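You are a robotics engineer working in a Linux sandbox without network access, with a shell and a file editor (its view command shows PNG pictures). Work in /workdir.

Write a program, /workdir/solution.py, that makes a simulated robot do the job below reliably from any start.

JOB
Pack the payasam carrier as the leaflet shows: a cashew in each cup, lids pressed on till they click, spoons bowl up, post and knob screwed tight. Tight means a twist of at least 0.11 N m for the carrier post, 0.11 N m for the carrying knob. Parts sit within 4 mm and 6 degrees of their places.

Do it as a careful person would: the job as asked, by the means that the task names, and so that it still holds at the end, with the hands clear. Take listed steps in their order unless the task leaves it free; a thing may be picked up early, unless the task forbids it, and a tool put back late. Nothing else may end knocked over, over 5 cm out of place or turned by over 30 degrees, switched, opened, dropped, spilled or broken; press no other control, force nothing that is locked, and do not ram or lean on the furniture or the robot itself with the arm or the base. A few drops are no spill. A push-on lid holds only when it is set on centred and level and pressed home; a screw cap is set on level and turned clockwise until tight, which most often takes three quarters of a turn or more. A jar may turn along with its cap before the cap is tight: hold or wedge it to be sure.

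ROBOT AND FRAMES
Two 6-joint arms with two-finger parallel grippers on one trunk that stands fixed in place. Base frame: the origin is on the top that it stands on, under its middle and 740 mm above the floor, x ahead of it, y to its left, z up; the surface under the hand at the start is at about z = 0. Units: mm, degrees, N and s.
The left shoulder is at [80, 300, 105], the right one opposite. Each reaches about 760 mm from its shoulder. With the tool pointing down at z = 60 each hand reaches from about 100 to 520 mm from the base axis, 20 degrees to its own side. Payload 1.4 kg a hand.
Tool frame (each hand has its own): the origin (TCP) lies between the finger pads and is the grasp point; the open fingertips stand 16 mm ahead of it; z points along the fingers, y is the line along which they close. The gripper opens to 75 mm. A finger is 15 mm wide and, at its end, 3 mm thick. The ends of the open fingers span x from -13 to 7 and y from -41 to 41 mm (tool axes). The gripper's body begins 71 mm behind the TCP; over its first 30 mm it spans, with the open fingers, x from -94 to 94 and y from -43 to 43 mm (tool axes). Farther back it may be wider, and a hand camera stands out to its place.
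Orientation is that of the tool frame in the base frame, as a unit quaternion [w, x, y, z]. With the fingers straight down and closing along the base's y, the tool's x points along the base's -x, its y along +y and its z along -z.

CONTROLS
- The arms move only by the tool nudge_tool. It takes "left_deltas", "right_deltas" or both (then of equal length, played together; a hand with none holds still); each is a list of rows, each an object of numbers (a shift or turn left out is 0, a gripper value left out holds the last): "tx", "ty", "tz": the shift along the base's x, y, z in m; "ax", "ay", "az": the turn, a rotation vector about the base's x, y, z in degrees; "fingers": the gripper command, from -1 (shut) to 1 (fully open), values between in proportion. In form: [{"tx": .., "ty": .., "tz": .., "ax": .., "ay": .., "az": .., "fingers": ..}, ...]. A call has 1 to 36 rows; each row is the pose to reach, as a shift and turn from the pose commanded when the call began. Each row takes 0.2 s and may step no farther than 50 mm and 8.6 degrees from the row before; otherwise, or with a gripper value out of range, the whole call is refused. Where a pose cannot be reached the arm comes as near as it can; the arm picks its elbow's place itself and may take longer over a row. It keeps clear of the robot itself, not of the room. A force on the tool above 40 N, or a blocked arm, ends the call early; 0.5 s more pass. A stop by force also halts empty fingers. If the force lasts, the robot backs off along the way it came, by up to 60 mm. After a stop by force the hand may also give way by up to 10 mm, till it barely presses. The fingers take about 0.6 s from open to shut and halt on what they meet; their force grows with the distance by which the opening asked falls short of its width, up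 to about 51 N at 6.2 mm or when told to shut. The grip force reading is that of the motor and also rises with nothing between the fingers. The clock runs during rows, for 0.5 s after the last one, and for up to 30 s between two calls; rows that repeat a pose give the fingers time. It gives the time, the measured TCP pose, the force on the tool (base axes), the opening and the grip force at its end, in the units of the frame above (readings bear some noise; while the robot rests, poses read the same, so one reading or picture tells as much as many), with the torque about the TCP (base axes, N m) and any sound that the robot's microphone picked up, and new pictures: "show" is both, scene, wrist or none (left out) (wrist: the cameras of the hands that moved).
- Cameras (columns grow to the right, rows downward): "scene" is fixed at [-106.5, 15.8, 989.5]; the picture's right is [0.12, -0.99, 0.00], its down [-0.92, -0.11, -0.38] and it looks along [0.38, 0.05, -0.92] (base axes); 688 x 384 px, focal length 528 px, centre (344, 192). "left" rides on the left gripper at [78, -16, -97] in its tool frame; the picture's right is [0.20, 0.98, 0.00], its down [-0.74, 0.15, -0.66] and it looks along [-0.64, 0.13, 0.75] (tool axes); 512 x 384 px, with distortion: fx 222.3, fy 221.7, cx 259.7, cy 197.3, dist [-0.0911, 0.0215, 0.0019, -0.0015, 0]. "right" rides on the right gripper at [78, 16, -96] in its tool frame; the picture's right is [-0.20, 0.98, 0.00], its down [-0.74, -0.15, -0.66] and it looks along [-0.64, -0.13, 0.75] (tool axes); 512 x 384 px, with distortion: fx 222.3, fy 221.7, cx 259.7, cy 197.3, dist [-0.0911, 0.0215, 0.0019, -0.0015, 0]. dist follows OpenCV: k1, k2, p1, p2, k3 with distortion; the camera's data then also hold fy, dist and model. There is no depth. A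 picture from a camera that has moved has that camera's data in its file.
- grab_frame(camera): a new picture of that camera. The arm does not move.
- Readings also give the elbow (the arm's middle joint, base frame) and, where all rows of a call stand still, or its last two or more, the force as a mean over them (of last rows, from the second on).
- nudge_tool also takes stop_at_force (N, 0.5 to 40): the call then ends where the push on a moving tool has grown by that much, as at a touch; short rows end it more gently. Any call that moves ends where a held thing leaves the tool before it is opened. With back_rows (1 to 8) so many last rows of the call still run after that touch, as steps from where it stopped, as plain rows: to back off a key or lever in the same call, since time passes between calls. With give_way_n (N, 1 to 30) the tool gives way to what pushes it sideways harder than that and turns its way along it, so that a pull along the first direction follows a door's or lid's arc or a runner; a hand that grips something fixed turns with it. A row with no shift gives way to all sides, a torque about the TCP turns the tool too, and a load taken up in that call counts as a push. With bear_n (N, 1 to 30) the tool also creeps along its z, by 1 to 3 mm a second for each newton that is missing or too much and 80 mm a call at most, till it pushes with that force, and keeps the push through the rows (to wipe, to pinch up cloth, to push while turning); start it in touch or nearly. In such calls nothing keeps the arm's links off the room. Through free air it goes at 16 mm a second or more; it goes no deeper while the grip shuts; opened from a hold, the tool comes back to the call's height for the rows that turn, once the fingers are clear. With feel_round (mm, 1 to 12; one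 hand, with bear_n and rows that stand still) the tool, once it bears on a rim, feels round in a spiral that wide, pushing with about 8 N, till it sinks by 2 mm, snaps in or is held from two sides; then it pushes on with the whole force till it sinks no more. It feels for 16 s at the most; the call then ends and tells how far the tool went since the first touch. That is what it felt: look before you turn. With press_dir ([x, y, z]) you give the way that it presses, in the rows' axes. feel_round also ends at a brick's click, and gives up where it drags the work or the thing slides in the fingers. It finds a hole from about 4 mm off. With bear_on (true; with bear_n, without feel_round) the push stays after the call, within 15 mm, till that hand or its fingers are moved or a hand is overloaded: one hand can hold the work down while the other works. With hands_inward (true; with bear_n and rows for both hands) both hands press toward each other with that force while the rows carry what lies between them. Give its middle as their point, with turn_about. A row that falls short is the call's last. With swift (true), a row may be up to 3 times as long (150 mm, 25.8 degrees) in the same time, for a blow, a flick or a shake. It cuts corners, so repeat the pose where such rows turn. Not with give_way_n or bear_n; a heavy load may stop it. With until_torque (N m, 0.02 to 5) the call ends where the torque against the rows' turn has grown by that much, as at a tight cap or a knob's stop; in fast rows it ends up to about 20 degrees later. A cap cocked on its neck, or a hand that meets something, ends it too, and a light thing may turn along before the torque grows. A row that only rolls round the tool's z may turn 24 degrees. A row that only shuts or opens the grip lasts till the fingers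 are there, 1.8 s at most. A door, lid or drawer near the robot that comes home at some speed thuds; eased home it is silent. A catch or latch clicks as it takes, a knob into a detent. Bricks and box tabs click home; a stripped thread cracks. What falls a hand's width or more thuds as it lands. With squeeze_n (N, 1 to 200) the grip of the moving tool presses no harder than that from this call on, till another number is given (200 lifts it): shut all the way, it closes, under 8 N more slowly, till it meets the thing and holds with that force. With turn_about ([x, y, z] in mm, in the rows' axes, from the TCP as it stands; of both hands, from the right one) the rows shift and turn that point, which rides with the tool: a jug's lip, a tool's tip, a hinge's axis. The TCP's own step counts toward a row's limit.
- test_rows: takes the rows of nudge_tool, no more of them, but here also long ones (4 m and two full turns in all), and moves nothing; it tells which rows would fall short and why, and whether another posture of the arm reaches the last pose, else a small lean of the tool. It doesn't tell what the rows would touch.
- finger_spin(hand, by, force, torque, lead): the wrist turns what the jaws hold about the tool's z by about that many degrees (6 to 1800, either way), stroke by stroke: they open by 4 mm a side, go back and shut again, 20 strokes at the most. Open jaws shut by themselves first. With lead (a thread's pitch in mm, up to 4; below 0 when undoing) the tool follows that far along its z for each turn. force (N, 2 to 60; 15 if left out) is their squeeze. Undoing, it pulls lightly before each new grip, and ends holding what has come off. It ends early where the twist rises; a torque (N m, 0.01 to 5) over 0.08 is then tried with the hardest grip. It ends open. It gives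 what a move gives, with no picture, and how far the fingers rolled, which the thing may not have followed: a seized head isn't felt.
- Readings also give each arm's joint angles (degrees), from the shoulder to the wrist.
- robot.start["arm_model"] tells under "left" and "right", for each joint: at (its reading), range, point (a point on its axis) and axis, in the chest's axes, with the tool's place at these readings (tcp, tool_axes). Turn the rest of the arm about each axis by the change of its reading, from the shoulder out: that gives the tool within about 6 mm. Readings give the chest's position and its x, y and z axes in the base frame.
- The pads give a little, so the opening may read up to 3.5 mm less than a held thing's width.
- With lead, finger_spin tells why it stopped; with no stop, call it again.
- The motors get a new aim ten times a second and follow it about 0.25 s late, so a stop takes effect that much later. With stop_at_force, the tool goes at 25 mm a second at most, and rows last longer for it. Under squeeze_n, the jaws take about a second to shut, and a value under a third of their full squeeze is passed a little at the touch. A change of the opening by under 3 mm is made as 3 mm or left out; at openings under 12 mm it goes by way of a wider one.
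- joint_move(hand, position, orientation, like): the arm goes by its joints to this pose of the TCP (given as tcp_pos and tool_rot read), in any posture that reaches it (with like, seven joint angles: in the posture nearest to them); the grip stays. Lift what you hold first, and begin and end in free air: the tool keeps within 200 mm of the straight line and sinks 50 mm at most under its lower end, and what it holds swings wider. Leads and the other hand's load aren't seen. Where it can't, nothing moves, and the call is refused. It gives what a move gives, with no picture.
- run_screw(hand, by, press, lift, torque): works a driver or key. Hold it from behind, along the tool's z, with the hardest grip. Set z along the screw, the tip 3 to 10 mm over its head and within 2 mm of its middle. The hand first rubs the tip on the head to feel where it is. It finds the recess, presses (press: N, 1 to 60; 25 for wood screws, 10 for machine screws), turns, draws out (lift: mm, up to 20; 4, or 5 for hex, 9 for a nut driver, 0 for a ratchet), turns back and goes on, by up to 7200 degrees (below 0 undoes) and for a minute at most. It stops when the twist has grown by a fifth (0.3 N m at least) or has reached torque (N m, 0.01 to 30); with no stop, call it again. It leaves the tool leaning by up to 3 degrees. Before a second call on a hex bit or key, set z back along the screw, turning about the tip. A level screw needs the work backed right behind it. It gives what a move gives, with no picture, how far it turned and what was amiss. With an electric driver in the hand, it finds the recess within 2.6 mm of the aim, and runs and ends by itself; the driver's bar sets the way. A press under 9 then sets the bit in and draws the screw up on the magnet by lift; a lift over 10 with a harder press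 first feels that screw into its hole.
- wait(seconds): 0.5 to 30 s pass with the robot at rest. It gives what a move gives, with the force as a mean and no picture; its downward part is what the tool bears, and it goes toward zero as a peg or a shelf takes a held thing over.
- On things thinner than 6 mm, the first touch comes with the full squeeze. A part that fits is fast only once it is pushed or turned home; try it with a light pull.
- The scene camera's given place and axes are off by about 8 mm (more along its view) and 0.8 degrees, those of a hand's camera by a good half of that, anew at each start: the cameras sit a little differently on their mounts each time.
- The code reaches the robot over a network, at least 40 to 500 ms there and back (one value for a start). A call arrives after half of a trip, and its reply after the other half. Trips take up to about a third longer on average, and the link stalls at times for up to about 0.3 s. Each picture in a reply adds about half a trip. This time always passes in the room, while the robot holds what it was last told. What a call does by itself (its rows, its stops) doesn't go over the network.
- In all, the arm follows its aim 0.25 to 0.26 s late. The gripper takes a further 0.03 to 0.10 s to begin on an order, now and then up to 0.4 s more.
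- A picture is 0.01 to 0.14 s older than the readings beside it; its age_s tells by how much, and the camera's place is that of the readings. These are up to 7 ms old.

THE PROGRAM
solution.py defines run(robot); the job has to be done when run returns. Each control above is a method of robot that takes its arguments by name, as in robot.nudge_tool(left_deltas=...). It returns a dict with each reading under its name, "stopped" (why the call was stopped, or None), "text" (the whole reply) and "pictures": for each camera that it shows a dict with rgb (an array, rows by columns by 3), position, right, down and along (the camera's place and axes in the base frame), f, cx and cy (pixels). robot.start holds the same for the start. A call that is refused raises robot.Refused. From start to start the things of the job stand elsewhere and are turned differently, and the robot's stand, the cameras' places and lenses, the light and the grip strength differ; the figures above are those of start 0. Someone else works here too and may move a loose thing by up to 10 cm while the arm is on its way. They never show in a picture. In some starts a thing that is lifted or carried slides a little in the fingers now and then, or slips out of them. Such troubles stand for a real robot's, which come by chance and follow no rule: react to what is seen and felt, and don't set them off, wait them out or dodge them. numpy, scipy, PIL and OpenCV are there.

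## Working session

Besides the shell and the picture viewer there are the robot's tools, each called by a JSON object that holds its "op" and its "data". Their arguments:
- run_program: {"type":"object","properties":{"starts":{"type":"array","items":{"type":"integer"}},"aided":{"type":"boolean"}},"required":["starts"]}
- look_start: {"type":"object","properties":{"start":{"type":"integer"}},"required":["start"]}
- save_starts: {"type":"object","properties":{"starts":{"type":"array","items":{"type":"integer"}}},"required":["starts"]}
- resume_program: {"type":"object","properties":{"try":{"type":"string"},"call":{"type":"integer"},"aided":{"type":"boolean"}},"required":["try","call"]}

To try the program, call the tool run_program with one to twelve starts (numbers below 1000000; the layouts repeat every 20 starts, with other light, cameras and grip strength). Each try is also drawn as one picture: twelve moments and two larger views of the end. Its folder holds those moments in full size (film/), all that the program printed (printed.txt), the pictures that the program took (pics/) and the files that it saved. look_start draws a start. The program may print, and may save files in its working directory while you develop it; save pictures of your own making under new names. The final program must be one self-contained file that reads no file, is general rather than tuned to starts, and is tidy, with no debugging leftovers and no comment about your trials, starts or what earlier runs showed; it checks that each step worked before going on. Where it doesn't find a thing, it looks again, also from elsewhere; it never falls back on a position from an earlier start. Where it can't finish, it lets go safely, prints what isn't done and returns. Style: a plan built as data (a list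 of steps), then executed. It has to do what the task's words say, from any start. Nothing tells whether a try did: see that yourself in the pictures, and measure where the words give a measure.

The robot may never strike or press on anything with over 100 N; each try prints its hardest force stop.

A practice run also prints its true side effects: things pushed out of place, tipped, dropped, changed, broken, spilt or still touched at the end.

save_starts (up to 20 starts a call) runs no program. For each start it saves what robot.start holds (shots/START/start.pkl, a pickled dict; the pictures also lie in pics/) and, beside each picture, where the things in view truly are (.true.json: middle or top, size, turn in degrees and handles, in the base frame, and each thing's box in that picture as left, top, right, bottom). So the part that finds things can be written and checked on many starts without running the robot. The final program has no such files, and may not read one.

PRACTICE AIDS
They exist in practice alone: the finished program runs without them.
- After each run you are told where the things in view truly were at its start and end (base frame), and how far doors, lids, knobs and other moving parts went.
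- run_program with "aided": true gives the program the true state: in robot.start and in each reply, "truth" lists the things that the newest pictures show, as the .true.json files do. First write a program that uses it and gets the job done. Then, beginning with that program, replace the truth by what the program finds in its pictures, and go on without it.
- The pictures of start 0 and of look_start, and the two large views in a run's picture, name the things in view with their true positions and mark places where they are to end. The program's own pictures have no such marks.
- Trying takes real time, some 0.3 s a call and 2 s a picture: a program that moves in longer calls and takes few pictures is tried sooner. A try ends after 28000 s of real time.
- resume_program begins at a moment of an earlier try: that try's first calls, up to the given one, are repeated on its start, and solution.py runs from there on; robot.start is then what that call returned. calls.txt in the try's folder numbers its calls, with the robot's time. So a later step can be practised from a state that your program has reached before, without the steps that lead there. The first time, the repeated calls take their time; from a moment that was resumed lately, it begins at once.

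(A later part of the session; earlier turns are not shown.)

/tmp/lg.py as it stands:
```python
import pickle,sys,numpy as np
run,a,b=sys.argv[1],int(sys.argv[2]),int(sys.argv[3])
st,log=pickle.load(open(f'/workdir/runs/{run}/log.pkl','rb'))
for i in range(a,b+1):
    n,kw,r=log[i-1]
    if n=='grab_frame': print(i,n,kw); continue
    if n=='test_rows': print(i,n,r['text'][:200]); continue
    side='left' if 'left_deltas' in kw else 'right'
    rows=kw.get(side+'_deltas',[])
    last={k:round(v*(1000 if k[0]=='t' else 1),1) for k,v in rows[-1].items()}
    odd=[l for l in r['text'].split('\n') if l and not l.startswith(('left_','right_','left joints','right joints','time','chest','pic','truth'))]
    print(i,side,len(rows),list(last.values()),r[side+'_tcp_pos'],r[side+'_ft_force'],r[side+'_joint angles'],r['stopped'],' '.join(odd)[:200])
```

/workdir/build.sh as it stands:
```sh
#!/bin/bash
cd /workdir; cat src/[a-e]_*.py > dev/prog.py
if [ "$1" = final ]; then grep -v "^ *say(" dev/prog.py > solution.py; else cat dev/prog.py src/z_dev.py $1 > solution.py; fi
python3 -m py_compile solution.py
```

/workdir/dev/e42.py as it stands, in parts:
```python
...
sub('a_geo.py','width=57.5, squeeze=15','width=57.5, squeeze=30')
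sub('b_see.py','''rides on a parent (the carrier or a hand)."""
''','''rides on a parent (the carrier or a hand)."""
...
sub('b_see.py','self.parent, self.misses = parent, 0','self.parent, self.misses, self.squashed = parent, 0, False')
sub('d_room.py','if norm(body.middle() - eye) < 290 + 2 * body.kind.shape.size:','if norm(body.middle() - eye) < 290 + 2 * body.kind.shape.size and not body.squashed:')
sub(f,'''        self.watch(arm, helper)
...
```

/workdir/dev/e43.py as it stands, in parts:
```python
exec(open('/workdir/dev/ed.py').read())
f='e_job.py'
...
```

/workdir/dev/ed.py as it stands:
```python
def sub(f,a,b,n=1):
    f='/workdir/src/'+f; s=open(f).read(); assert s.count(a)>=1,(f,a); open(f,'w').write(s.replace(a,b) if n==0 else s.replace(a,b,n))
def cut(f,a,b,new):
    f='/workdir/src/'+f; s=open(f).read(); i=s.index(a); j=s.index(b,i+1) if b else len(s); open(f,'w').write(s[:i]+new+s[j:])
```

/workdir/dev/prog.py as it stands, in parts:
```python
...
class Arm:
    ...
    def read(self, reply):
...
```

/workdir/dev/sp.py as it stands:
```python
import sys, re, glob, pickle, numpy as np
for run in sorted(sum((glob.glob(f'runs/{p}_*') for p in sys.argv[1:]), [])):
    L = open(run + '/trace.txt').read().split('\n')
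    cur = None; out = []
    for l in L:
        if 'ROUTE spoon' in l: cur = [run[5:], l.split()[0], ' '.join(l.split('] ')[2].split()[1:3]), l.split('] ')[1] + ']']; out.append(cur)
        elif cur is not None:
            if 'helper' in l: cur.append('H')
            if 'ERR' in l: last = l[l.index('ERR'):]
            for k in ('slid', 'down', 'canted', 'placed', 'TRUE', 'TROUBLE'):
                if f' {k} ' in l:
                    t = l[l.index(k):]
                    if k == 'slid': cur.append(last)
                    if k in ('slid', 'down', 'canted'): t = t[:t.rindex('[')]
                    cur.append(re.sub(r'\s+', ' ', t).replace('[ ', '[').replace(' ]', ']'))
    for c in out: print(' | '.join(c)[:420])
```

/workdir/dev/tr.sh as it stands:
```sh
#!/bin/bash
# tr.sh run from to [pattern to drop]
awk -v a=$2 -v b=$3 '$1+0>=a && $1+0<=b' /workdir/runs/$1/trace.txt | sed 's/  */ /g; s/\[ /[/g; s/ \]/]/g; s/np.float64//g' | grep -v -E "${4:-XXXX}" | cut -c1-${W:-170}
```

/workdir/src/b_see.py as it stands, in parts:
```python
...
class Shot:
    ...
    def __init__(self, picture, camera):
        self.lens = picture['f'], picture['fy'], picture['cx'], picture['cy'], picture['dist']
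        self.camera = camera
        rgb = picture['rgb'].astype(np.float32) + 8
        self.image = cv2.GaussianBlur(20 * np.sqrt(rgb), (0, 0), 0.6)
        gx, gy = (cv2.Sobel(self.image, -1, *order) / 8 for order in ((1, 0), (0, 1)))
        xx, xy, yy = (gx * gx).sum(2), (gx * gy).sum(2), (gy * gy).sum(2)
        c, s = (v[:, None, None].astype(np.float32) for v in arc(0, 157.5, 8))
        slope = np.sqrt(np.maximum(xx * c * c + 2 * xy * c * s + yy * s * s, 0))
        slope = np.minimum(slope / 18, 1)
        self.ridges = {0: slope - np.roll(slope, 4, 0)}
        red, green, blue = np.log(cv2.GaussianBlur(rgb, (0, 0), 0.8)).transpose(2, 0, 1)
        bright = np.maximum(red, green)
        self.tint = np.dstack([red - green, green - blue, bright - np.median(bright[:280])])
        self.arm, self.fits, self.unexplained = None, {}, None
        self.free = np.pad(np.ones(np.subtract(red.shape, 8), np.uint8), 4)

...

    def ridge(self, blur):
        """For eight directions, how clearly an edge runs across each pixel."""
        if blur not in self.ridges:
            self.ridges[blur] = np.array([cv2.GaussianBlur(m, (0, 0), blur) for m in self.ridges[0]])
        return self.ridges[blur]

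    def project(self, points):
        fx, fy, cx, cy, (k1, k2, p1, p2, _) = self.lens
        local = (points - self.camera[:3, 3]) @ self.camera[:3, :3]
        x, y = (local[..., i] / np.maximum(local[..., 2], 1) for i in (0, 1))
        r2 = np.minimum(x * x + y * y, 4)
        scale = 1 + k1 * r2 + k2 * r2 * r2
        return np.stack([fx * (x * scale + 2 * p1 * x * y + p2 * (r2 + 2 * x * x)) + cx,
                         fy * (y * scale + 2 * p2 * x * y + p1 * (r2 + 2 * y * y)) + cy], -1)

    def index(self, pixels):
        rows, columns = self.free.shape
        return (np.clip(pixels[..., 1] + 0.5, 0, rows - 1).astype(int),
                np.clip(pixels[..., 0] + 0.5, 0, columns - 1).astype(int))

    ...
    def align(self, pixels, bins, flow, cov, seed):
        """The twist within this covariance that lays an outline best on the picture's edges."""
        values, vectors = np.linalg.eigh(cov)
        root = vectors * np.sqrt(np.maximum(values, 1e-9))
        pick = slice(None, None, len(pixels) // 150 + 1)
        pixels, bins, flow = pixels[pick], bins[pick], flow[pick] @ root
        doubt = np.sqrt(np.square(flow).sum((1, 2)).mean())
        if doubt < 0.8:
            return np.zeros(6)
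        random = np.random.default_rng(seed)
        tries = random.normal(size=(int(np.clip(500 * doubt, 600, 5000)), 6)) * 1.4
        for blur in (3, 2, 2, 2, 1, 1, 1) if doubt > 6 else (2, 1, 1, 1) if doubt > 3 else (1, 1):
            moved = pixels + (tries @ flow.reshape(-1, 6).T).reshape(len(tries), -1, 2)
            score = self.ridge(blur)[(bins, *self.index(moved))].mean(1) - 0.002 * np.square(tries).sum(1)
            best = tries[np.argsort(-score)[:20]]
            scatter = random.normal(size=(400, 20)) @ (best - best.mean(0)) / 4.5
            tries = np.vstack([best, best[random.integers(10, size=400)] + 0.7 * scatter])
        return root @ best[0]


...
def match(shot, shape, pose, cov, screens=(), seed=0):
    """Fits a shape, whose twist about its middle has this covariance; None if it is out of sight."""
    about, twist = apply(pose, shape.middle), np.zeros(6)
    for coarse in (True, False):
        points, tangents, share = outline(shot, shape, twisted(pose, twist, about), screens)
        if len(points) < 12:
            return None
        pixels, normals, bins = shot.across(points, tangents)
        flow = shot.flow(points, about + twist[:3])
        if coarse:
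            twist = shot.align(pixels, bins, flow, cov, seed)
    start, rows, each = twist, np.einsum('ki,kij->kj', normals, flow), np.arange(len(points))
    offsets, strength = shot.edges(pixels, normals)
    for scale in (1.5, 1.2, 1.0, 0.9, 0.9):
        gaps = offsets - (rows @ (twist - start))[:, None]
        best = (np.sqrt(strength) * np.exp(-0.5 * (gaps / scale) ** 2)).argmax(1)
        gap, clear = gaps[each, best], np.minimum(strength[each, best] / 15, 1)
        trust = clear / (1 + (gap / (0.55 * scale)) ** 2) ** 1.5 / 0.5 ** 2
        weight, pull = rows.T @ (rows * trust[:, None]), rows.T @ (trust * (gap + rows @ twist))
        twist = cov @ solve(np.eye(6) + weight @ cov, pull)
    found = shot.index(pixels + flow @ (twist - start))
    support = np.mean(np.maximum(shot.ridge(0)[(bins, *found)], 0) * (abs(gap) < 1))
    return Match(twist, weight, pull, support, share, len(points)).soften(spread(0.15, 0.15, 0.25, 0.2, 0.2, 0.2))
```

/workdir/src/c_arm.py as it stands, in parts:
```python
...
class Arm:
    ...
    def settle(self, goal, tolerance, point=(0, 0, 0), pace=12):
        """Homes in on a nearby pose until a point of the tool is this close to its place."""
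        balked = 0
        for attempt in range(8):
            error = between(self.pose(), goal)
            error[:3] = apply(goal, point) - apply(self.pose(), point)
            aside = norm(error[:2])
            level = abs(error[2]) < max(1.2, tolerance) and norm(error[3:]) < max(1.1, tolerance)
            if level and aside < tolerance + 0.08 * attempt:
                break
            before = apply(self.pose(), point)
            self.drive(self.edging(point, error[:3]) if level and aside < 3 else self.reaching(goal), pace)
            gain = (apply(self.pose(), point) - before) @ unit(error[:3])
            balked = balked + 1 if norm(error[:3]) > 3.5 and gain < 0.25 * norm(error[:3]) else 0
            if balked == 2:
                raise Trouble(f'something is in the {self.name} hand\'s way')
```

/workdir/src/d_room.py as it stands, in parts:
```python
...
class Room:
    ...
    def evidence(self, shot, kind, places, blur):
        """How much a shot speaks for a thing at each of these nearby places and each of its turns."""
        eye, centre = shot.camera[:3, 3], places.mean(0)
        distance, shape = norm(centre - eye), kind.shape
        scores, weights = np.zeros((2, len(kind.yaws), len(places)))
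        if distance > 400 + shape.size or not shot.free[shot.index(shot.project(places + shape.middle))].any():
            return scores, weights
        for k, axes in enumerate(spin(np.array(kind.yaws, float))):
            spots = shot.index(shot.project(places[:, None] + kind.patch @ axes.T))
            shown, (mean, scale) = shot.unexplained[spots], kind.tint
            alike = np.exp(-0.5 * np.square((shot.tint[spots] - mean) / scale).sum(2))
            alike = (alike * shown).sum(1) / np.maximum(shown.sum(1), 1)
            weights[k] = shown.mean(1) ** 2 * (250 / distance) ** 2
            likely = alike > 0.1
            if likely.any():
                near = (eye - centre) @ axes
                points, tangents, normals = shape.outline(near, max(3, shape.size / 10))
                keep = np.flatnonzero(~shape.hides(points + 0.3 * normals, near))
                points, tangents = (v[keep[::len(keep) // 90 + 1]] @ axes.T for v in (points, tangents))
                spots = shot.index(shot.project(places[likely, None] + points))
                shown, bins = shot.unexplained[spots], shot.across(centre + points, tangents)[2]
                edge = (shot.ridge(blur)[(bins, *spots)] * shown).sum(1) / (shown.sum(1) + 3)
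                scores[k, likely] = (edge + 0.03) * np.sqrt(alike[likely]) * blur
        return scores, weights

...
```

```bash
cd /workdir && grep -n "ridge" src/*.py && python3 - <<'E'
exec(open('dev/ed.py').read())
sub('b_see.py','''        self.ridges = {0: slope - np.roll(slope, 4, 0)}''','''        self.ridges = {0: np.float16(slope[:4] - slope[4:])}''')
sub('b_see.py','''        self.tint = np.dstack([red - green, green - blue, bright - np.median(bright[:280])])''','''        self.tint = np.float16(np.dstack([red - green, green - blue, bright - np.median(bright[:280])]))''')
cut('b_see.py','    def ridge(self, blur):','    def project(','''    def ridge(self, blur, bins, spots):
        """How much more clearly an edge runs through these pixels in their direction bins than square to those."""
        if blur not in self.ridges:
            self.ridges[blur] = np.float16([cv2.GaussianBlur(m, (0, 0), blur) for m in np.float32(self.ridges[0])])
        return self.ridges[blur][(bins % 4, *spots)] * np.float32(np.where(bins < 4, 1, -1))

''')
sub('b_see.py','self.ridge(blur)[(bins, *self.index(moved))]','self.ridge(blur, bins, self.index(moved))')
sub('b_see.py','shot.ridge(0)[(bins, *found)]','shot.ridge(0, bins, found)')
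sub('d_room.py','shot.ridge(blur)[(bins, *spots)]','shot.ridge(blur, bins, spots)')
E
./build.sh; OMP_NUM_THREADS=1 python3 dev/t52.py 045_start249
```

```text
src/b_see.py:87:        self.ridges = {0: slope - np.roll(slope, 4, 0)}
src/b_see.py:98:    def ridge(self, blur):
src/b_see.py:100:        if blur not in self.ridges:
src/b_see.py:101:            self.ridges[blur] = np.array([cv2.GaussianBlur(m, (0, 0), blur) for m in self.ridges[0]])
src/b_see.py:102:        return self.ridges[blur]
src/b_see.py:162:            score = self.ridge(blur)[(bins, *self.index(moved))].mean(1) - 0.002 * np.square(tries).sum(1)
src/b_see.py:232:    support = np.mean(np.maximum(shot.ridge(0)[(bins, *found)], 0) * (abs(gap) < 1))
src/d_room.py:195:                edge = (shot.ridge(blur)[(bins, *spots)] * shown).sum(1) / (shown.sum(1) + 3)
import 88
before notice 231
after 297
before notice 300
after 300
end 300 cpu 25
[('carrier', [310.0, -179.4, 0.1]), ('plate', [261.3, -533.5, 4.1]), ('cup', [267.0, -28.0, 4.0]), ('cup', [264.0, 83.0, 4.0]), ('cup', [372.0, -10.0, 4.0]), ('cup', [402.0, 65.0, 4.0]), ('lid', [336.9, -344.0, 4.1]), ('lid', [334.6, -430.7, 3.5]), ('lid', [250.4, -429.9, 4.0]), ('lid', [250.5, -343.1, 4.0]), ('knob', [354.1, -557.5, 4.0]), ('washer', [346.8, -499.0, 3.9]), ('cashew', [244.0, 180.0, 4.0]), ('cashew', [188.0, 50.0, 0.0]), ('cashew', [350.0, 170.0, 4.0]), ('cashew', [420.0, 206.0, 4.0]), ('post', [408.0, -550.0, 4.0]), ('spoon', [404.0, -340.0, 4.0]), ('spoon', [412.0, -442.0, 4.0]), ('spoon', [400.0, -490.0, 4.0]), ('spoon', [412.0, -392.0, 4.0])]
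```

```bash
cd /workdir && W=200 dev/tr.sh 044_start221 222 275 'reach' | cut -c1-200; python3 /tmp/lg.py 044_start221 228 240 | cut -c1-220; echo; W=200 dev/tr.sh 044_start236 210 224 'reach';  W=200 dev/tr.sh 044_start225 380 420 'look|settle'
```

```text
223 look l [0.5 -0. 0.5] carrier:0.43/0.7
223 stroke 2 True [0.07 -0.15 -4.94] 0.6 [0.01 0.04 -0.06] [312.8 -27.6 0.] -2.7
226 look l [0.6 0.6 0.4] carrier:0.40/0.9 post:0.33/1.0
226 placed [0. -0.1 -5.] 0.5 0.33
226 CKPT after 0 True
226 STEP 1 cup 1 in its ring
226 ROUTE cup [264. 140. 4.] [355. 11. 7.] 0.1 right 15.0 70 50.0 [0. 0. 0.] direct
229 look r [-0.6 -0. -1.3] carrier:0.48/0.2 cup:0.57/1.0
232 settle 2 [-3.2 0.1 1.5] -> [-0. 0.5 1.2] [0.2 -0.3 -0.1]
233 look r [0.1 -0.1 0.9] carrier:0.48/0.2 cup:0.57/1.0
236 TROUBLE something is in the right hand's way
239 ROUTE cup [321. 252. 4.] [355. 11. 7.] 0.3 left 10.0 -10 350.0 [0. -0. 0.] direct
242 look l [1.5 -0.1 1.] carrier:0.43/0.3 cup:0.06/1.0 cashew:0.30/0.7>[-0.5 0.2 -0. -0. 0. -12.]
242 TROUBLE the cup is not where it was
245 LOST cup [320. 252. 4.]
247 look l [1.3 -1.1 1.3] carrier:0.43/0.5 cashew:0.20/1.0
249 look l [0.3 -0.2 0.4] carrier:0.40/0.6
251 look l [0.8 -0.4 0.6] carrier:0.44/0.1
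251 NOTICED cup [300. 206. 4.] 0.36 0.45
251 ROUTE cup [300. 206. 4.] [355. 11. 7.] 0.3 left 10.0 -20 350.0 [0. 0. 0.] direct
253 look l [0.4 -0.6 -0.2] carrier:0.41/0.7 cup:0.51/1.0
254 settle 0 [-0.6 0.3 0.9] -> [-0.6 0.3 0.9] [-0.1 0. 0.2]
255 look l [0.4 0.5 0.1] carrier:0.41/0.6 cup:0.56/1.0
257 settle 1 [-1.3 1.2 2.9] -> [-0.6 0.7 -0.4] [0. 0.1 0.]
258 look l [0.4 0.2 0.2] carrier:0.44/0.5
258 settle 0 [-0.1 1. -0.4] -> [-0.1 1. -0.4] [0.1 -0. 0.]
262 look l [0.4 -0.4 0.2] carrier:0.41/0.6 cup:0.58/0.7 ERR[-0. -0. -1.] 0/1
262 width 51.3
264 look l [0.3 0.7 0.3] carrier:0.39/0.6 cup:0.45/0.7 ERR[1. 1. -1.] 1/1
265 helper [150] 130
266 look l [-0.1 0. 0.] carrier:0.45/0.6 cup:0.49/0.7 ERR[1. 1. -1.] 1/1
267 look r [0.7 0.5 0.] carrier:0.41/0.9 cup:0.48/0.6 ERR[1. 1. -1.] 1/1
271 settle 3 [0. -0. 4.4] -> [0.8 -0.3 -1.] [-0. -0.2 -0.2]
272 look l [-0.5 0.1 -0.] carrier:0.48/0.5 cup:0.56/0.7 ERR[0. 0. -2.] 0/0
273 look r [0. 0.1 0.] carrier:0.41/0.9 cup:0.47/0.5 ERR[0. 0. -2.] 0/0
273 settle 0 [0.1 -0.2 -0.2] -> [0.1 -0.2 -0.2] [0. 0.1 -0.3]
274 first [0.2 0.8 2.3] 0.2 [-0.2 -0.8 -0.6]
275 look l [-0.2 0. 0.1] carrier:0.50/0.5 cup:0.53/0.6 ERR[-0. -0. -2.] 1/0
228 right 25 [50.9, 539.8, -73.8, 1.0, -3.3, 89.6, 0.8] [259.4, 140.4, 98.9] [4.3, 10.3, 2.6] [65.6, 49.4, 0.0, 39.4, 76.3, 88.3, -5.3] None 
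229 grab_frame {'camera': 'right'}
230 right 2 [1.4, 0.4, -14.3, 0.8, 0.1, 0.5, 0.8] [259.8, 140.2, 88.0] [5.8, 12.8, 3.2] [65.4, 46.3, 0.0, 47.5, 70.2, 87.9, -5.6] None 
231 right 1 [4.0, 1.4, -4.0, 0.0, 0.1, 0.0] [261.7, 140.0, 87.1] [-2.7, -4.1, -2.9] [65.2, 46.2, 0.0, 47.8, 69.8, 87.9, -5.7] None 
232 right 1 [2.4, 0.4, 0.2, 0.3, -0.1, -0.2] [263.8, 140.3, 87.9] [-3.7, -6.1, -2.6] [65.0, 46.3, 0.0, 47.6, 69.7, 87.9, -5.8] None 
233 grab_frame {'camera': 'right'}
234 right 4 [-2.9, -3.0, -21.3, -0.3, 0.1, -0.0] [263.3, 137.9, 64.7] [5.5, 11.4, 2.1] [64.9, 44.7, 0.0, 55.7, 63.3, 87.9, -5.8] None 
235 right 1 [1.2, 3.5, -5.4, 0.1, 0.2, 0.2] [264.6, 139.3, 63.8] [-1.9, -2.8, -0.1] [64.8, 44.8, 0.0, 55.7, 62.9, 87.9, -5.9] None 
236 right 1 [-1.2, -0.2, -5.0, -0.7, 0.6, 0.2] [264.7, 142.4, 64.3] [0.3, 2.4, 0.1] [64.8, 45.4, 0.0, 54.6, 63.1, 87.3, -6.1] None 
237 left 1 [0.0, 0.0, 0.0, 0.0, 0.0, 0.0, 0.2] [213.6, 400.3, 182.0] [0.4, -0.5, 0.5] [-32.7, -18.7, 0.0, 106.1, 80.9, 88.2, -9.1] None 
238 right 1 [0.0, 0.0, 0.0, 0.0, 0.0, 0.0, 1.0] [264.7, 142.3, 64.1] [-0.8, -2.5, -1.4] [64.8, 45.4, 0.0, 54.6, 63.1, 87.3, -6.1] None 
239 right 8 [0.3, 0.6, 49.0, 0.5, -0.3, 0.0] [264.6, 142.0, 111.9] [-3.2, -8.1, -2.8] [64.8, 47.5, 0.0, 39.9, 75.1, 87.3, -6.2] None 
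240 right 26 [-53.9, -542.1, 72.7, -2.2, 3.4, -90.4] [211.5, -401.6, 181.6] [3.1, -0.1, 3.7] [-33.8, -19.7, 0.0, 106.8, 80.5, 86.3, -14.3] None 

212 look l [0.1 0.1 0.6] carrier:0.39/0.8 post:0.44/1.0
212 placed [-0.5 0. -4.6] 0.9 0.44
212 CKPT after 0 True
212 STEP 1 cup 1 in its ring
212 ROUTE cup [258. 326. 4.] [312. 65. 7.] 0.4 left 10.0 10 350.0 [0. -0. 0.] direct
214 look l [1. -0.6 0.9] cup:0.05/1.0 cashew:0.04/0.5
214 TROUBLE the cup is not where it was
217 LOST cup [258. 326. 4.]
219 look l [0.6 -0.7 1.] carrier:0.44/0.6
221 look l [0.8 -0.7 1.] carrier:0.52/0.1
223 look l [1.4 -0.7 0.8] cashew:0.40/1.0>[-2.5 -1.2 -0. -0. -0. 7.6]
223 NOTICED cup [345. 296. 4.] 0.4 0.52
223 ROUTE cup [345. 296. 4.] [312. 66. 7.] 0.4 left 10.0 0 350.0 [-0. -0. 0.] direct
392 width 15.7
399 seen [0.2 -1. 7.8] 0.9
403 placed [-0.1 -4.7 -1.9] 0.8 0.43
403 TRUE cashew [-6.1 -4.2] 52.0 tilt 0 yaw -30
403 CKPT after 5 True
403 STEP 6 cashew in cup 2
403 ROUTE cashew [238. 493. 4.] [354. 82. 47.] 0.2 left 10.0 64 40.0 [0. -0. 0.] direct
418 width 14.6
```

```bash
cd /workdir && sed -i 's/if balked == 2:/if balked == 3:/' src/c_arm.py && ./build.sh && rm -rf src_bak8 && cp -r src src_bak8
```

```text
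(no output)
```

{"op": "run_program", "data": {"starts": [209,230,222,245,259,248], "aided": true}}

```text
start 209: the program ran to its end; ended at 2163 s after 1123 calls; force stops 0; side effects: none; picture: runs/046_start209/film.png
truly, at the start (base frame, mm): carrier base middle [315.0, -180.0, 22.0], turned -90.0 degrees; payasam cup middle [269.0, -28.0, 32.0], turned -107.0 degrees; fried cashew middle [247.0, 175.0, 9.0], turned 90.0 degrees; payasam spoon middle [416.0, -342.0, 56.0], turned -91.0 degrees; payasam cup middle [265.0, 80.0, 32.0], turned 90.0 degrees; fried cashew middle [351.0, 169.0, 9.0], turned -157.0 degrees; payasam spoon middle [416.0, -392.0, 56.0], turned -91.0 degrees; payasam cup middle [375.0, -10.0, 32.0], turned 90.0 degrees; fried cashew middle [192.0, 46.0, 5.0], turned 89.0 degrees; payasam spoon middle [415.0, -442.0, 56.0], turned -91.0 degrees; payasam cup middle [403.0, 64.0, 32.0], turned -152.0 degrees; fried cashew middle [420.0, 205.0, 9.0], turned -97.0 degrees; payasam spoon middle [415.0, -492.0, 56.0], turned -91.0 degrees; keeper plate middle [266.0, -533.0, 10.0], turned 89.0 degrees; thick washer middle [351.0, -499.0, 8.0], turned 89.0 degrees; cup lid middle [256.0, -345.0, 10.0], turned 89.0 degrees
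truly, at the end (base frame, mm): carrier base middle [315.0, -180.0, 22.0], turned -90.0 degrees; payasam cup middle [275.0, -140.0, 35.0], turned -107.0 degrees; payasam spoon middle [394.0, -180.0, 59.0], turned -86.0 degrees; payasam cup middle [354.0, -141.0, 35.0], turned 61.0 degrees; payasam spoon middle [318.0, -258.0, 59.0], turned -90.0 degrees; payasam cup middle [354.0, -220.0, 35.0], turned 60.0 degrees; payasam spoon middle [317.0, -102.0, 59.0], turned -91.0 degrees; payasam cup middle [274.0, -221.0, 35.0], turned 178.0 degrees; payasam spoon middle [240.0, -180.0, 59.0], turned -92.0 degrees; keeper plate middle [314.0, -181.0, 74.0], turned 163.0 degrees; thick washer middle [314.0, -180.0, 84.0], turned 162.0 degrees; cup lid middle [275.0, -140.0, 60.0], turned 179.0 degrees; cup lid middle [354.0, -141.0, 60.0], turned 150.0 degrees; cup lid middle [274.0, -221.0, 60.0], turned 139.0 degrees; cup lid middle [354.0, -220.0, 60.0], turned 99.0 degrees; carrying knob middle [315.0, -180.0, 108.0], turned 146.0 degrees
spoon in tube 4: there is no room for the fingers at the spoon
The carrier is packed.
real 2902 cpu 146

start 230: the program ran to its end; ended at 1626 s after 1123 calls; force stops 0; side effects: none; picture: runs/046_start230/film.png
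truly, at the start (base frame, mm): carrier base middle [325.0, 14.0, 22.0], turned -90.0 degrees; payasam cup middle [265.0, 190.0, 32.0], turned 90.0 degrees; fried cashew middle [247.0, 375.0, 9.0], turned 90.0 degrees; payasam spoon middle [414.0, -140.0, 56.0], turned -90.0 degrees; payasam cup middle [303.0, 295.0, 32.0], turned 21.0 degrees; fried cashew middle [223.0, 312.0, 9.0], turned 140.0 degrees; payasam spoon middle [414.0, -190.0, 56.0], turned -90.0 degrees; payasam cup middle [410.0, 189.0, 32.0], turned -86.0 degrees; fried cashew middle [355.0, 360.0, 9.0], turned 133.0 degrees; payasam spoon middle [414.0, -240.0, 56.0], turned -90.0 degrees; payasam cup middle [375.0, 280.0, 32.0], turned 90.0 degrees; fried cashew middle [231.0, 260.0, 9.0], turned 102.0 degrees; payasam spoon middle [414.0, -290.0, 56.0], turned -90.0 degrees; keeper plate middle [265.0, -333.0, 10.0], turned 90.0 degrees; thick washer middle [350.0, -298.0, 8.0], turned 90.0 degrees; cup lid middle [253.0, -145.0, 10.0], turned 90.0 degrees
truly, at the end (base frame, mm): carrier base middle [324.0, 14.0, 22.0], turned -90.0 degrees; payasam cup middle [364.0, 55.0, 35.0], turned 110.0 degrees; payasam spoon middle [328.0, -64.0, 59.0], turned -89.0 degrees; payasam spoon middle [249.0, 13.0, 59.0], turned -90.0 degrees; payasam cup middle [283.0, -27.0, 35.0], turned -167.0 degrees; payasam spoon middle [327.0, 91.0, 59.0], turned -87.0 degrees; payasam cup middle [284.0, 55.0, 35.0], turned 40.0 degrees; payasam spoon middle [405.0, 14.0, 59.0], turned -89.0 degrees; keeper plate middle [324.0, 13.0, 74.0], turned 152.0 degrees; thick washer middle [324.0, 13.0, 84.0], turned 153.0 degrees; cup lid middle [284.0, 55.0, 60.0], turned 93.0 degrees; cup lid middle [364.0, 55.0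, 60.0], turned 120.0 degrees; cup lid middle [283.0, -27.0, 60.0], turned 108.0 degrees; cup lid middle [364.0, -26.0, 60.0], turned 51.0 degrees; carrying knob middle [324.0, 14.0, 108.0], turned 135.0 degrees; teal tray middle [325.0, 285.0, 6.0], turned -90.0 degrees
lid pressed on cup 4: the lid is not where it was
The carrier is packed.
real 2336 cpu 155

start 222: the program ran to its end; ended at 2072 s after 1269 calls; force stops 0; side effects: none; picture: runs/046_start222/film.png
truly, at the start (base frame, mm): carrier base middle [334.0, 74.0, 22.0], turned -175.0 degrees; payasam cup middle [233.0, 242.0, 32.0], turned 11.0 degrees; fried cashew middle [247.0, 425.0, 9.0], turned 90.0 degrees; payasam spoon middle [408.0, -93.0, 56.0], turned -90.0 degrees; payasam cup middle [269.0, 353.0, 32.0], turned -98.0 degrees; fried cashew middle [350.0, 425.0, 9.0], turned 102.0 degrees; payasam spoon middle [408.0, -143.0, 56.0], turned -90.0 degrees; payasam cup middle [392.0, 252.0, 32.0], turned 66.0 degrees; fried cashew middle [316.0, 292.0, 9.0], turned -118.0 degrees; payasam spoon middle [409.0, -193.0, 56.0], turned -90.0 degrees; payasam cup middle [375.0, 330.0, 32.0], turned 90.0 degrees; fried cashew middle [424.0, 392.0, 9.0], turned -53.0 degrees; payasam spoon middle [409.0, -243.0, 56.0], turned -90.0 degrees; keeper plate middle [260.0, -287.0, 10.0], turned 90.0 degrees; thick washer middle [368.0, -256.0, 8.0], turned 154.0 degrees; cup lid middle [247.0, -99.0, 10.0], turned 90.0 degrees
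truly, at the end (base frame, mm): carrier base middle [334.0, 74.0, 22.0], turned -176.0 degrees; payasam cup middle [296.0, 31.0, 35.0], turned -65.0 degrees; payasam spoon middle [342.0, -4.0, 59.0], turned -86.0 degrees; payasam cup middle [372.0, 117.0, 35.0], turned -113.0 degrees; payasam spoon middle [259.0, 68.0, 59.0], turned -84.0 degrees; payasam cup middle [290.0, 112.0, 35.0], turned 31.0 degrees; payasam spoon middle [330.0, 152.0, 59.0], turned -87.0 degrees; payasam cup middle [377.0, 37.0, 35.0], turned 44.0 degrees; payasam spoon middle [415.0, 80.0, 59.0], turned -84.0 degrees; keeper plate middle [334.0, 74.0, 74.0], turned 143.0 degrees; thick washer middle [334.0, 74.0, 84.0], turned 176.0 degrees; cup lid middle [372.0, 117.0, 60.0], turned 124.0 degrees; cup lid middle [296.0, 31.0, 60.0], turned 115.0 degrees; cup lid middle [377.0, 37.0, 60.0], turned 145.0 degrees; cup lid middle [290.0, 112.0, 60.0], turned 124.0 degrees; carrier post middle [334.0, 74.0, 53.0], turned 146.0 degrees
spoon in tube 2: the spoon does not sit right
spoon in tube 3: the spoon does not sit right
The carrier is packed.
real 2907 cpu 147

start 245: the program ran to its end; ended at 1819 s after 1069 calls; force stops 0; side effects: none; picture: runs/046_start245/film.png
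truly, at the start (base frame, mm): carrier base middle [315.0, 120.0, 22.0], turned -90.0 degrees; payasam cup middle [247.0, 289.0, 32.0], turned 83.0 degrees; payasam spoon middle [414.0, -40.0, 56.0], turned -90.0 degrees; payasam cup middle [218.0, 431.0, 32.0], turned 21.0 degrees; fried cashew middle [407.0, 472.0, 9.0], turned 20.0 degrees; payasam spoon middle [414.0, -90.0, 56.0], turned -90.0 degrees; payasam cup middle [362.0, 292.0, 32.0], turned 65.0 degrees; payasam spoon middle [414.0, -140.0, 56.0], turned -90.0 degrees; payasam cup middle [324.0, 394.0, 32.0], turned 112.0 degrees; fried cashew middle [396.0, 368.0, 9.0], turned 86.0 degrees; payasam spoon middle [414.0, -190.0, 56.0], turned -90.0 degrees; keeper plate middle [265.0, -233.0, 10.0], turned 90.0 degrees; thick washer middle [350.0, -198.0, 8.0], turned 90.0 degrees; cup lid middle [241.0, -33.0, 10.0], turned 124.0 degrees; cup lid middle [238.0, -131.0, 10.0], turned -61.0 degrees; cup lid middle [337.0, -45.0, 10.0], turned 90.0 degrees
truly, at the end (base frame, mm): carrier base middle [315.0, 120.0, 22.0], turned -90.0 degrees; payasam cup middle [274.0, 81.0, 35.0], turned 13.0 degrees; payasam spoon middle [395.0, 120.0, 59.0], turned -91.0 degrees; payasam spoon middle [317.0, 197.0, 59.0], turned -90.0 degrees; payasam cup middle [274.0, 162.0, 35.0], turned 35.0 degrees; payasam spoon middle [317.0, 42.0, 59.0], turned -89.0 degrees; payasam cup middle [353.0, 160.0, 35.0], turned 83.0 degrees; payasam spoon middle [240.0, 120.0, 59.0], turned -90.0 degrees; keeper plate middle [314.0, 120.0, 74.0], turned 129.0 degrees; thick washer middle [314.0, 120.0, 84.0], turned 109.0 degrees; cup lid middle [274.0, 81.0, 60.0], turned 104.0 degrees; cup lid middle [274.0, 162.0, 60.0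], turned 8.0 degrees; cup lid middle [354.0, 80.0, 60.0], turned 139.0 degrees; cup lid middle [353.0, 160.0, 60.0], turned 170.0 degrees; carrying knob middle [315.0, 120.0, 108.0], turned 126.0 degrees; teal tray middle [309.0, 395.0, 6.0], turned -96.0 degrees
The carrier is packed.
real 2497 cpu 170

start 259: the program ran to its end; ended at 1996 s after 1415 calls; force stops 0; side effects: none; picture: runs/046_start259/film.png
truly, at the start (base frame, mm): carrier base middle [315.0, -80.0, 22.0], turned -90.0 degrees; payasam cup middle [289.0, 102.0, 32.0], turned 161.0 degrees; payasam spoon middle [414.0, -240.0, 56.0], turned -90.0 degrees; payasam cup middle [300.0, 183.0, 32.0], turned -163.0 degrees; fried cashew middle [432.0, 125.0, 9.0], turned -28.0 degrees; payasam spoon middle [414.0, -290.0, 56.0], turned -90.0 degrees; payasam cup middle [375.0, 90.0, 32.0], turned 90.0 degrees; fried cashew middle [326.0, 287.0, 9.0], turned -109.0 degrees; payasam spoon middle [414.0, -340.0, 56.0], turned -90.0 degrees; payasam cup middle [405.0, 200.0, 32.0], turned 59.0 degrees; payasam spoon middle [414.0, -390.0, 56.0], turned -90.0 degrees; keeper plate middle [265.0, -433.0, 10.0], turned 90.0 degrees; thick washer middle [190.0, -307.0, 4.0], turned 95.0 degrees; cup lid middle [253.0, -245.0, 10.0], turned 90.0 degrees; cup lid middle [253.0, -330.0, 10.0], turned 90.0 degrees; cup lid middle [337.0, -245.0, 10.0], turned 90.0 degrees
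truly, at the end (base frame, mm): carrier base middle [315.0, -80.0, 22.0], turned -90.0 degrees; payasam cup middle [356.0, -121.0, 35.0], turned 111.0 degrees; payasam spoon middle [317.0, -158.0, 59.0], turned -91.0 degrees; payasam cup middle [273.0, -122.0, 35.0], turned 147.0 degrees; payasam spoon middle [317.0, -2.0, 59.0], turned -92.0 degrees; payasam cup middle [356.0, -40.0, 35.0], turned 79.0 degrees; payasam spoon middle [396.0, -81.0, 59.0], turned -89.0 degrees; payasam cup middle [276.0, -41.0, 35.0], turned 19.0 degrees; payasam spoon middle [240.0, -81.0, 59.0], turned -92.0 degrees; keeper plate middle [315.0, -81.0, 74.0], turned 160.0 degrees; thick washer middle [315.0, -81.0, 84.0], turned -124.0 degrees; cup lid middle [276.0, -41.0, 60.0], turned 111.0 degrees; cup lid middle [356.0, -40.0, 60.0], turned 140.0 degrees; cup lid middle [273.0, -122.0, 60.0], turned 79.0 degrees; cup lid middle [356.0, -121.0, 60.0], turned 149.0 degrees; carrying knob middle [315.0, -80.0, 108.0], turned 145.0 degrees
cup 1 in its ring: the cup is not where it was
cashew in cup 4: the left arm was stopped: stopped in row 2 (left hand): the held thing left the tool; the commanded pose is now the measured one
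washer on the post: something is under the right hand's fingers
spoon in tube 3: the spoon does not sit right
spoon in tube 4: the spoon does not sit right
The carrier is packed.
real 2860 cpu 203

start 248: the program ran to its end; ended at 2178 s after 1246 calls; force stops 0; side effects: none; picture: runs/046_start248/film.png
truly, at the start (base frame, mm): carrier base middle [315.0, 120.0, 22.0], turned -90.0 degrees; payasam cup middle [277.0, 320.0, 32.0], turned -74.0 degrees; payasam spoon middle [414.0, -40.0, 56.0], turned -90.0 degrees; payasam cup middle [276.0, 403.0, 32.0], turned -81.0 degrees; fried cashew middle [288.0, 460.0, 9.0], turned 96.0 degrees; payasam spoon middle [414.0, -90.0, 56.0], turned -90.0 degrees; payasam cup middle [392.0, 288.0, 32.0], turned 180.0 degrees; payasam spoon middle [414.0, -140.0, 56.0], turned -90.0 degrees; payasam cup middle [375.0, 380.0, 32.0], turned 90.0 degrees; fried cashew middle [338.0, 257.0, 9.0], turned 32.0 degrees; payasam spoon middle [414.0, -190.0, 56.0], turned -90.0 degrees; keeper plate middle [265.0, -233.0, 10.0], turned 90.0 degrees; thick washer middle [191.0, -58.0, 4.0], turned -127.0 degrees; cup lid middle [253.0, -45.0, 10.0], turned 90.0 degrees; cup lid middle [253.0, -130.0, 10.0], turned 90.0 degrees; cup lid middle [337.0, -45.0, 10.0], turned 90.0 degrees
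truly, at the end (base frame, mm): carrier base middle [315.0, 120.0, 22.0], turned -90.0 degrees; payasam cup middle [274.0, 80.0, 35.0], turned -163.0 degrees; payasam spoon middle [395.0, 120.0, 59.0], turned -92.0 degrees; payasam cup middle [273.0, 160.0, 35.0], turned -141.0 degrees; payasam cup middle [354.0, 160.0, 35.0], turned 170.0 degrees; payasam spoon middle [240.0, 120.0, 59.0], turned -83.0 degrees; payasam cup middle [354.0, 79.0, 35.0], turned 40.0 degrees; payasam spoon middle [317.0, 198.0, 59.0], turned -87.0 degrees; keeper plate middle [314.0, 119.0, 74.0], turned 132.0 degrees; thick washer middle [314.0, 120.0, 84.0], turned 34.0 degrees; cup lid middle [354.0, 160.0, 60.0], turned 111.0 degrees; cup lid middle [354.0, 79.0, 60.0], turned 99.0 degrees; cup lid middle [274.0, 80.0, 60.0], turned 95.0 degrees; cup lid middle [273.0, 160.0, 60.0], turned -86.0 degrees; carrier post middle [315.0, 120.0, 53.0], turned 141.0 degrees; carrying knob middle [315.0, 120.0, 108.0], turned 111.0 degrees
lid pressed on cup 4: the lid is not where it was
spoon in tube 2: the spoon does not sit right
The carrier is packed.
real 3093 cpu 174
```

```bash
cd /workdir && cp dev/prog.py dev/prog046.py && grep -h "TRUE spoon" runs/04[346]_start*/trace.txt | sed 's/\[ */[/; s/  */ /g' | awk '{x=$4;y=$5;gsub(/[][]/,"",x);gsub(/[][]/,"",y); printf "%.1f/%s/%s  ", sqrt(x*x+y*y), $(NF-2), $NF}' | fold -w 200; echo; python3 dev/sp.py 046 | grep -E "248|222" | cut -c1-330; n=$(grep -m1 "left the tool" runs/046_start259/trace.txt | cut -d' ' -f1); W=200 dev/tr.sh 046_start259 $((n-22)) $((n+14)) 'settle|reach'
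```

```text
4.0/3/1  2.0/0/1  4.0/4/-1  3.0/2/-1  3.4/3/0  3.8/1/0  2.8/2/-1  2.2/2/1  3.0/1/-2  3.0/3/-1  4.0/4/4  3.0/1/0  4.0/4/-1  1.6/0/3  2.1/2/2  1.4/0/0  3.0/1/0  3.4/2/-1  3.0/1/-3  2.6/2/0  3.0/3/0  3.0
/1/-2  3.0/1/-1  3.2/1/0  3.1/3/-4  2.1/0/0  2.2/0/2  3.1/2/2  3.0/3/-1  3.0/2/-2  2.0/2/5  3.0/1/0  3.0/2/-5  3.7/4/1  3.0/1/-2  3.3/2/-2  3.0/1/0  2.0/0/1  3.2/2/-2  2.0/1/0  2.0/1/4  2.0/0/-1  3.0/
2/-2  3.0/1/0  3.3/4/2  1.4/0/-1  2.9/2/2  2.6/0/0  3.0/2/1  3.2/3/3  3.2/2/0  4.0/0/1  2.0/1/-1  2.2/3/0  3.0/2/0  2.0/1/1  2.0/0/-2  2.0/1/3  3.0/4/7  3.0/3/1  3.2/3/1  2.0/0/-2  3.2/3/-2  2.0/1/-1 
 
046_start222 | 959 | right 30.0 | [412.  80.   7.] | H | ERR[ 0. -0. -2.] 1/1 | slid [3.8 -0.1 3.2] 1.6  | down [4.7 -0.2 -1.5] [1.9 -0.4 86.]  | canted [8.7 -0.3 -1.5] [5.7 -1.4 86.1]  | placed [1.4 0.8 -0.] [5.4 -1.8] 3.1 0.34 | TRUE spoon [3.2 0.6] 59.0 tilt 4 yaw 2
046_start222 | 1007 | right 40.0 | [329. 152.   7.] | H | ERR[ 1. -1. -0.] 1/1 | slid [4.4 -0.4 3.7] 1.7  | down [4.7 -0.6 1.7] [1.5 -1. 89.2]  | canted [10.7 0.1 1.8] [6.8 -1.7 89.3]  | placed [-2.4 0.5 0.] [7.3 -1.4] 6.7 0.45 | placed [-1. 1.4 0.1] [7.7 -1.2] 6.2 0.57 | placed [-1. 1.4 0.1] [7.8 -1.] 6.2 0.47 | placed [-1. 1.6
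046_start222 | 1066 | left 20.0 | [328. 152.   7.] | H | ERR[ 1.  1. -1.] 1/0 | slid [3.2 0.7 3.] 1.2  | down [2.9 0.4 0.8] [0.3 0. 88.3]  | canted [6.5 -0.9 0.7] [3.5 -0. 88.3]  | placed [3.4 2.1 0.1] [2.5 -0.1] 1.3 0.44 | TRUE spoon [1.4 0.2] 59.0 tilt 0 yaw -1
046_start222 | 1112 | right 20.0 | [256.  69.   7.] | H | ERR[1. 1. 0.] 1/1 | slid [3. 0.2 3.3] 0.7  | down [3. 0.8 1.8] [0.3 0.1 89.4]  | canted [5.8 1.1 1.8] [3.9 -1. 89.3]  | placed [3.8 -2. -0.] [-8.5 -1.7] 7.7 0.38 | placed [-5.4 -0.3 -0.2] [-6.1 -5.5] 3.3 0.33 | placed [-5.9 -0.2 -0.4] [-9.8 -1.3] 2.2 0.37 | placed [-2.5 -
046_start222 | 1167 | left 15.0 | [256.  69.   7.] | H | ERR[ 1.  1. -2.] 1/1 | slid [3.3 -0.3 3.8] 1.3  | down [3.5 -0.6 -0.4] [0.7 -0.8 87.1]  | canted [7.3 -1.2 -0.6] [5.1 0.5 87.]  | placed [6.3 -0. 0.] [3.7 0.6] 1.4 0.3 | TRUE spoon [2.8 -0.6] 59.0 tilt 2 yaw 2
046_start222 | 1211 | right 20.0 | [340.  -3.   7.] | H | ERR[-0. -0. -0.] 1/0 | slid [5. 0.5 4.6] 2.2  | down [4.8 0.5 0.] [1.3 0. 87.6]  | canted [7.2 1. 0.] [3.8 -0.4 87.6]  | placed [1. -0.3 0.] [2.6 -0.1] 1.5 0.38 | TRUE spoon [2.6 -0.2] 59.0 tilt 0 yaw 0
046_start248 | 957 | left 25.0 | [391. 120.   7.] | H | ERR[ 1.  0. -2.] 1/1 | slid [4.8 -0.1 5.] 1.6  | down [5.6 -0.5 0.2] [2.5 -0.6 87.7]  | canted [6.9 0.1 0.1] [3.6 0.2 87.7]  | placed [2.4 -0.1 0.] [2. 0.1] 0.3 0.31 | TRUE spoon [2. 0.] 59.0 tilt 0 yaw -2
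046_start248 | 1002 | right 15.0 | [314.  41.   7.] | H | ERR[1. 0. 0.] 0/1 | slid [3.2 -0.8 4.1] 1.3  | down [3.9 -0.1 1.1] [1.3 -0.5 88.6]  | canted [9.9 0.7 0.7] [6.5 -1. 88.2] 
046_start248 | 1049 | left 15.0 | [313. 198.   7.] | H | ERR[ 0.  0. -1.] 1/1 | slid [3.7 0.1 3.2] 1.4  | down [6.4 -0.3 0.5] [2.7 -0.2 88.]  | canted [7.5 0.2 0.3] [3.7 0.5 87.9]  | placed [4.6 1.7 0.] [-9.8 1.8] 9.3 0.47 | placed [5.6 1.7 0.2] [-10.2 0.7] 10.2 0.49 | placed [7.1 2.4 0.2] [-10.1 0.8] 11.1 0.37 | placed [7.1 2.4
046_start248 | 1099 | left 10.0 | [313. 198.   7.] | H | ERR[ 0.  1. -2.] 0/1 | slid [4.8 -0.5 2.9] 1.5  | down [5.1 0.4 -1.] [2.2 0.3 86.5]  | canted [7. 0.4 -0.9] [3.8 0.5 86.6]  | placed [1.4 0.6 0.] [3.6 -0.1] 1.7 0.48 | TRUE spoon [2. 0.] 59.0 tilt 1 yaw 3
046_start248 | 1140 | right 30.0 | [236. 119.   7.] | ERR[ 0. -0. -1.] 0/0 | slid [4.5 -0.3 5.] 1.7  | down [6.1 -0.4 -0.2] [2.7 -0.4 87.4]  | canted [7.4 -0.7 -0.] [3.8 -0.7 87.5]  | placed [-0.2 0.7 0.1] [6. -0.6] 4.4 0.52 | placed [0.3 1.1 0.1] [5.9 -0.8] 4.1 0.38 | TRUE spoon [3. 0.] 59.0 tilt 4 yaw 7
046_start248 | 1193 | right 15.0 | [314.  42.   7.] | H | ERR[ 3. -0. -0.] 1/3 | slid [4.3 -0.4 3.] 1.5  | down [4.3 -0.7 -0.5] [1.2 -0.9 87.]  | canted [6.8 -0.5 -0.8] [4.2 -1.7 86.8]  | placed [0.8 0.7 0.] [5.5 -0.8] 3.4 0.41 | TRUE spoon [3. 0.] 59.0 tilt 3 yaw 1
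482 look l [0.3 -0.1 -0.] carrier:0.44/0.3
484 look l [0. 0. 0.]
486 look l [0. 0. 0.]
488 look l [0. 0. 0.]
490 look l [0. 0. 0.]
492 look l [0.4 0. 0.] carrier:0.37/0.4
492 NOTICED cashew [432. 128. 4.] 0.21 0.24
492 ROUTE cashew [432. 128. 4.] [275. -119. 48.] 8.0 left 25.0 0 350.0 [-6. 0. 0.] direct
494 look l [0.6 -0.3 1.] cashew:0.33/1.0>[-0.4 0.5 -0.1 -0. 0. 2.5]
497 look l [0.4 0.3 0.6] cashew:0.44/1.0>[0.2 -0.9 -0. 0. 0. -0.5]
500 look l [-0. 0. 0.2]
504 ! stopped in row 2 (left hand): the held thing left the tool; the commanded pose is now the measured one []
504 TROUBLE the left arm was stopped: stopped in row 2 (left hand): the held thing left the tool; the commanded pose is now the measured one
508 LOST cashew [432. 127. 0.]
510 look l [-0.3 -0.8 0.1] carrier:0.37/0.5
512 look l [0.2 -0.7 0.1] carrier:0.42/0.3 cashew:0.22/0.5
514 look l [0.1 0.1 0.] carrier:0.46/0.0
514 NOTICED cashew [432. 126. 4.] 0.29 0.33
514 ROUTE cashew [432. 126. 4.] [275. -119. 48.] 10.7 right 35.0 0 90.0 [-6. 0. 0.] direct
517 look r [0.3 -0. 2.8] carrier:0.68/0.0 cashew:0.44/1.0>[2.2 -0.3 -0.1 -0. 0. -10.6]
```

```bash
cd /workdir && ./build.sh final && wc solution.py && grep -n "say\b\|open(\|pickle\|truth\|TODO" solution.py; awk 'length>120{print FILENAME": "FNR": "length}' solution.py; grep -n "#" solution.py | cut -c1-140; python3 - <<'E'
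import ast,collections
src=open('solution.py').read(); t=ast.parse(src)
loads=collections.Counter(n.id for n in ast.walk(t) if isinstance(n,ast.Name) and isinstance(n.ctx,ast.Load))
attrs=collections.Counter(n.attr for n in ast.walk(t) if isinstance(n,ast.Attribute) and isinstance(n.ctx,ast.Load))
for n in t.body:
    if isinstance(n,(ast.FunctionDef,ast.ClassDef)) and not loads[n.name]: print('unused',n.name)
    if isinstance(n,ast.Assign):
        for x in ast.walk(n.targets[0]):
            if isinstance(x,ast.Name) and not loads[x.id]: print('unused const',x.id)
    if isinstance(n,ast.ClassDef):
        for m in n.body:
            if isinstance(m,ast.FunctionDef) and not m.name.startswith('__') and not attrs[m.name]: print('unused method',n.name,m.name)
            if isinstance(m,ast.AnnAssign) and not attrs[m.target.id]: print('unused field',n.name,m.target.id)
for n in ast.walk(t):
    if isinstance(n,ast.Attribute) and isinstance(n.ctx,ast.Store) and not attrs[n.attr]: print('attr never read',n.attr,n.lineno)
    if isinstance(n,ast.FunctionDef):
        L={x.id for x in ast.walk(n) if isinstance(x,ast.Name) and isinstance(x.ctx,ast.Load)}
        S={x.id for x in ast.walk(n) if isinstance(x,ast.Name) and isinstance(x.ctx,ast.Store)}|{a.arg for a in n.args.args}
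        u=S-L-{'_','self'}
        if u: print('unused in',n.name,u)
E
```

```text
 1971 12009 97422 solution.py
solution.py: 614: 122
solution.py: 1433: 121
solution.py: 1733: 121
32:# ---------------------------------------------------------------- geometry
112:# ------------------------------------------------------------------ shapes
215:# Colours as (log red/green, log green/blue, log brightness): the mean and its spread.
240:    yaws: tuple = (0,)      # the turns at which it is looked for
241:    clear: float = 0.3      # the support above which a fit of its outline is believed
242:    tips: float = 1.3       # how high above its foot the fingertips take it
244:    give: float = 6         # how much less than its width the shut fingers may read
246:    spare: float = 15       # how much wider than it the fingers open
247:    sides: tuple = ()       # the hand's yaws that suit it; any, if it is round
294:# The right hand as seen by its camera; the left one is its mirror image.
306:# -------------------------------------------------------------- estimation
539:# -------------------------------------------------------------------- arms
802:# -------------------------------------------------------------------- room
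1129:# --------------------------------------------------------------------- job
1236:    # ---- finding things
1384:    # ---- choosing grasps
1470:    # ---- taking and leaving
1793:    # ---- fastening
1890:    # ---- steps
attr never read torque 629
attr never read force 628
```

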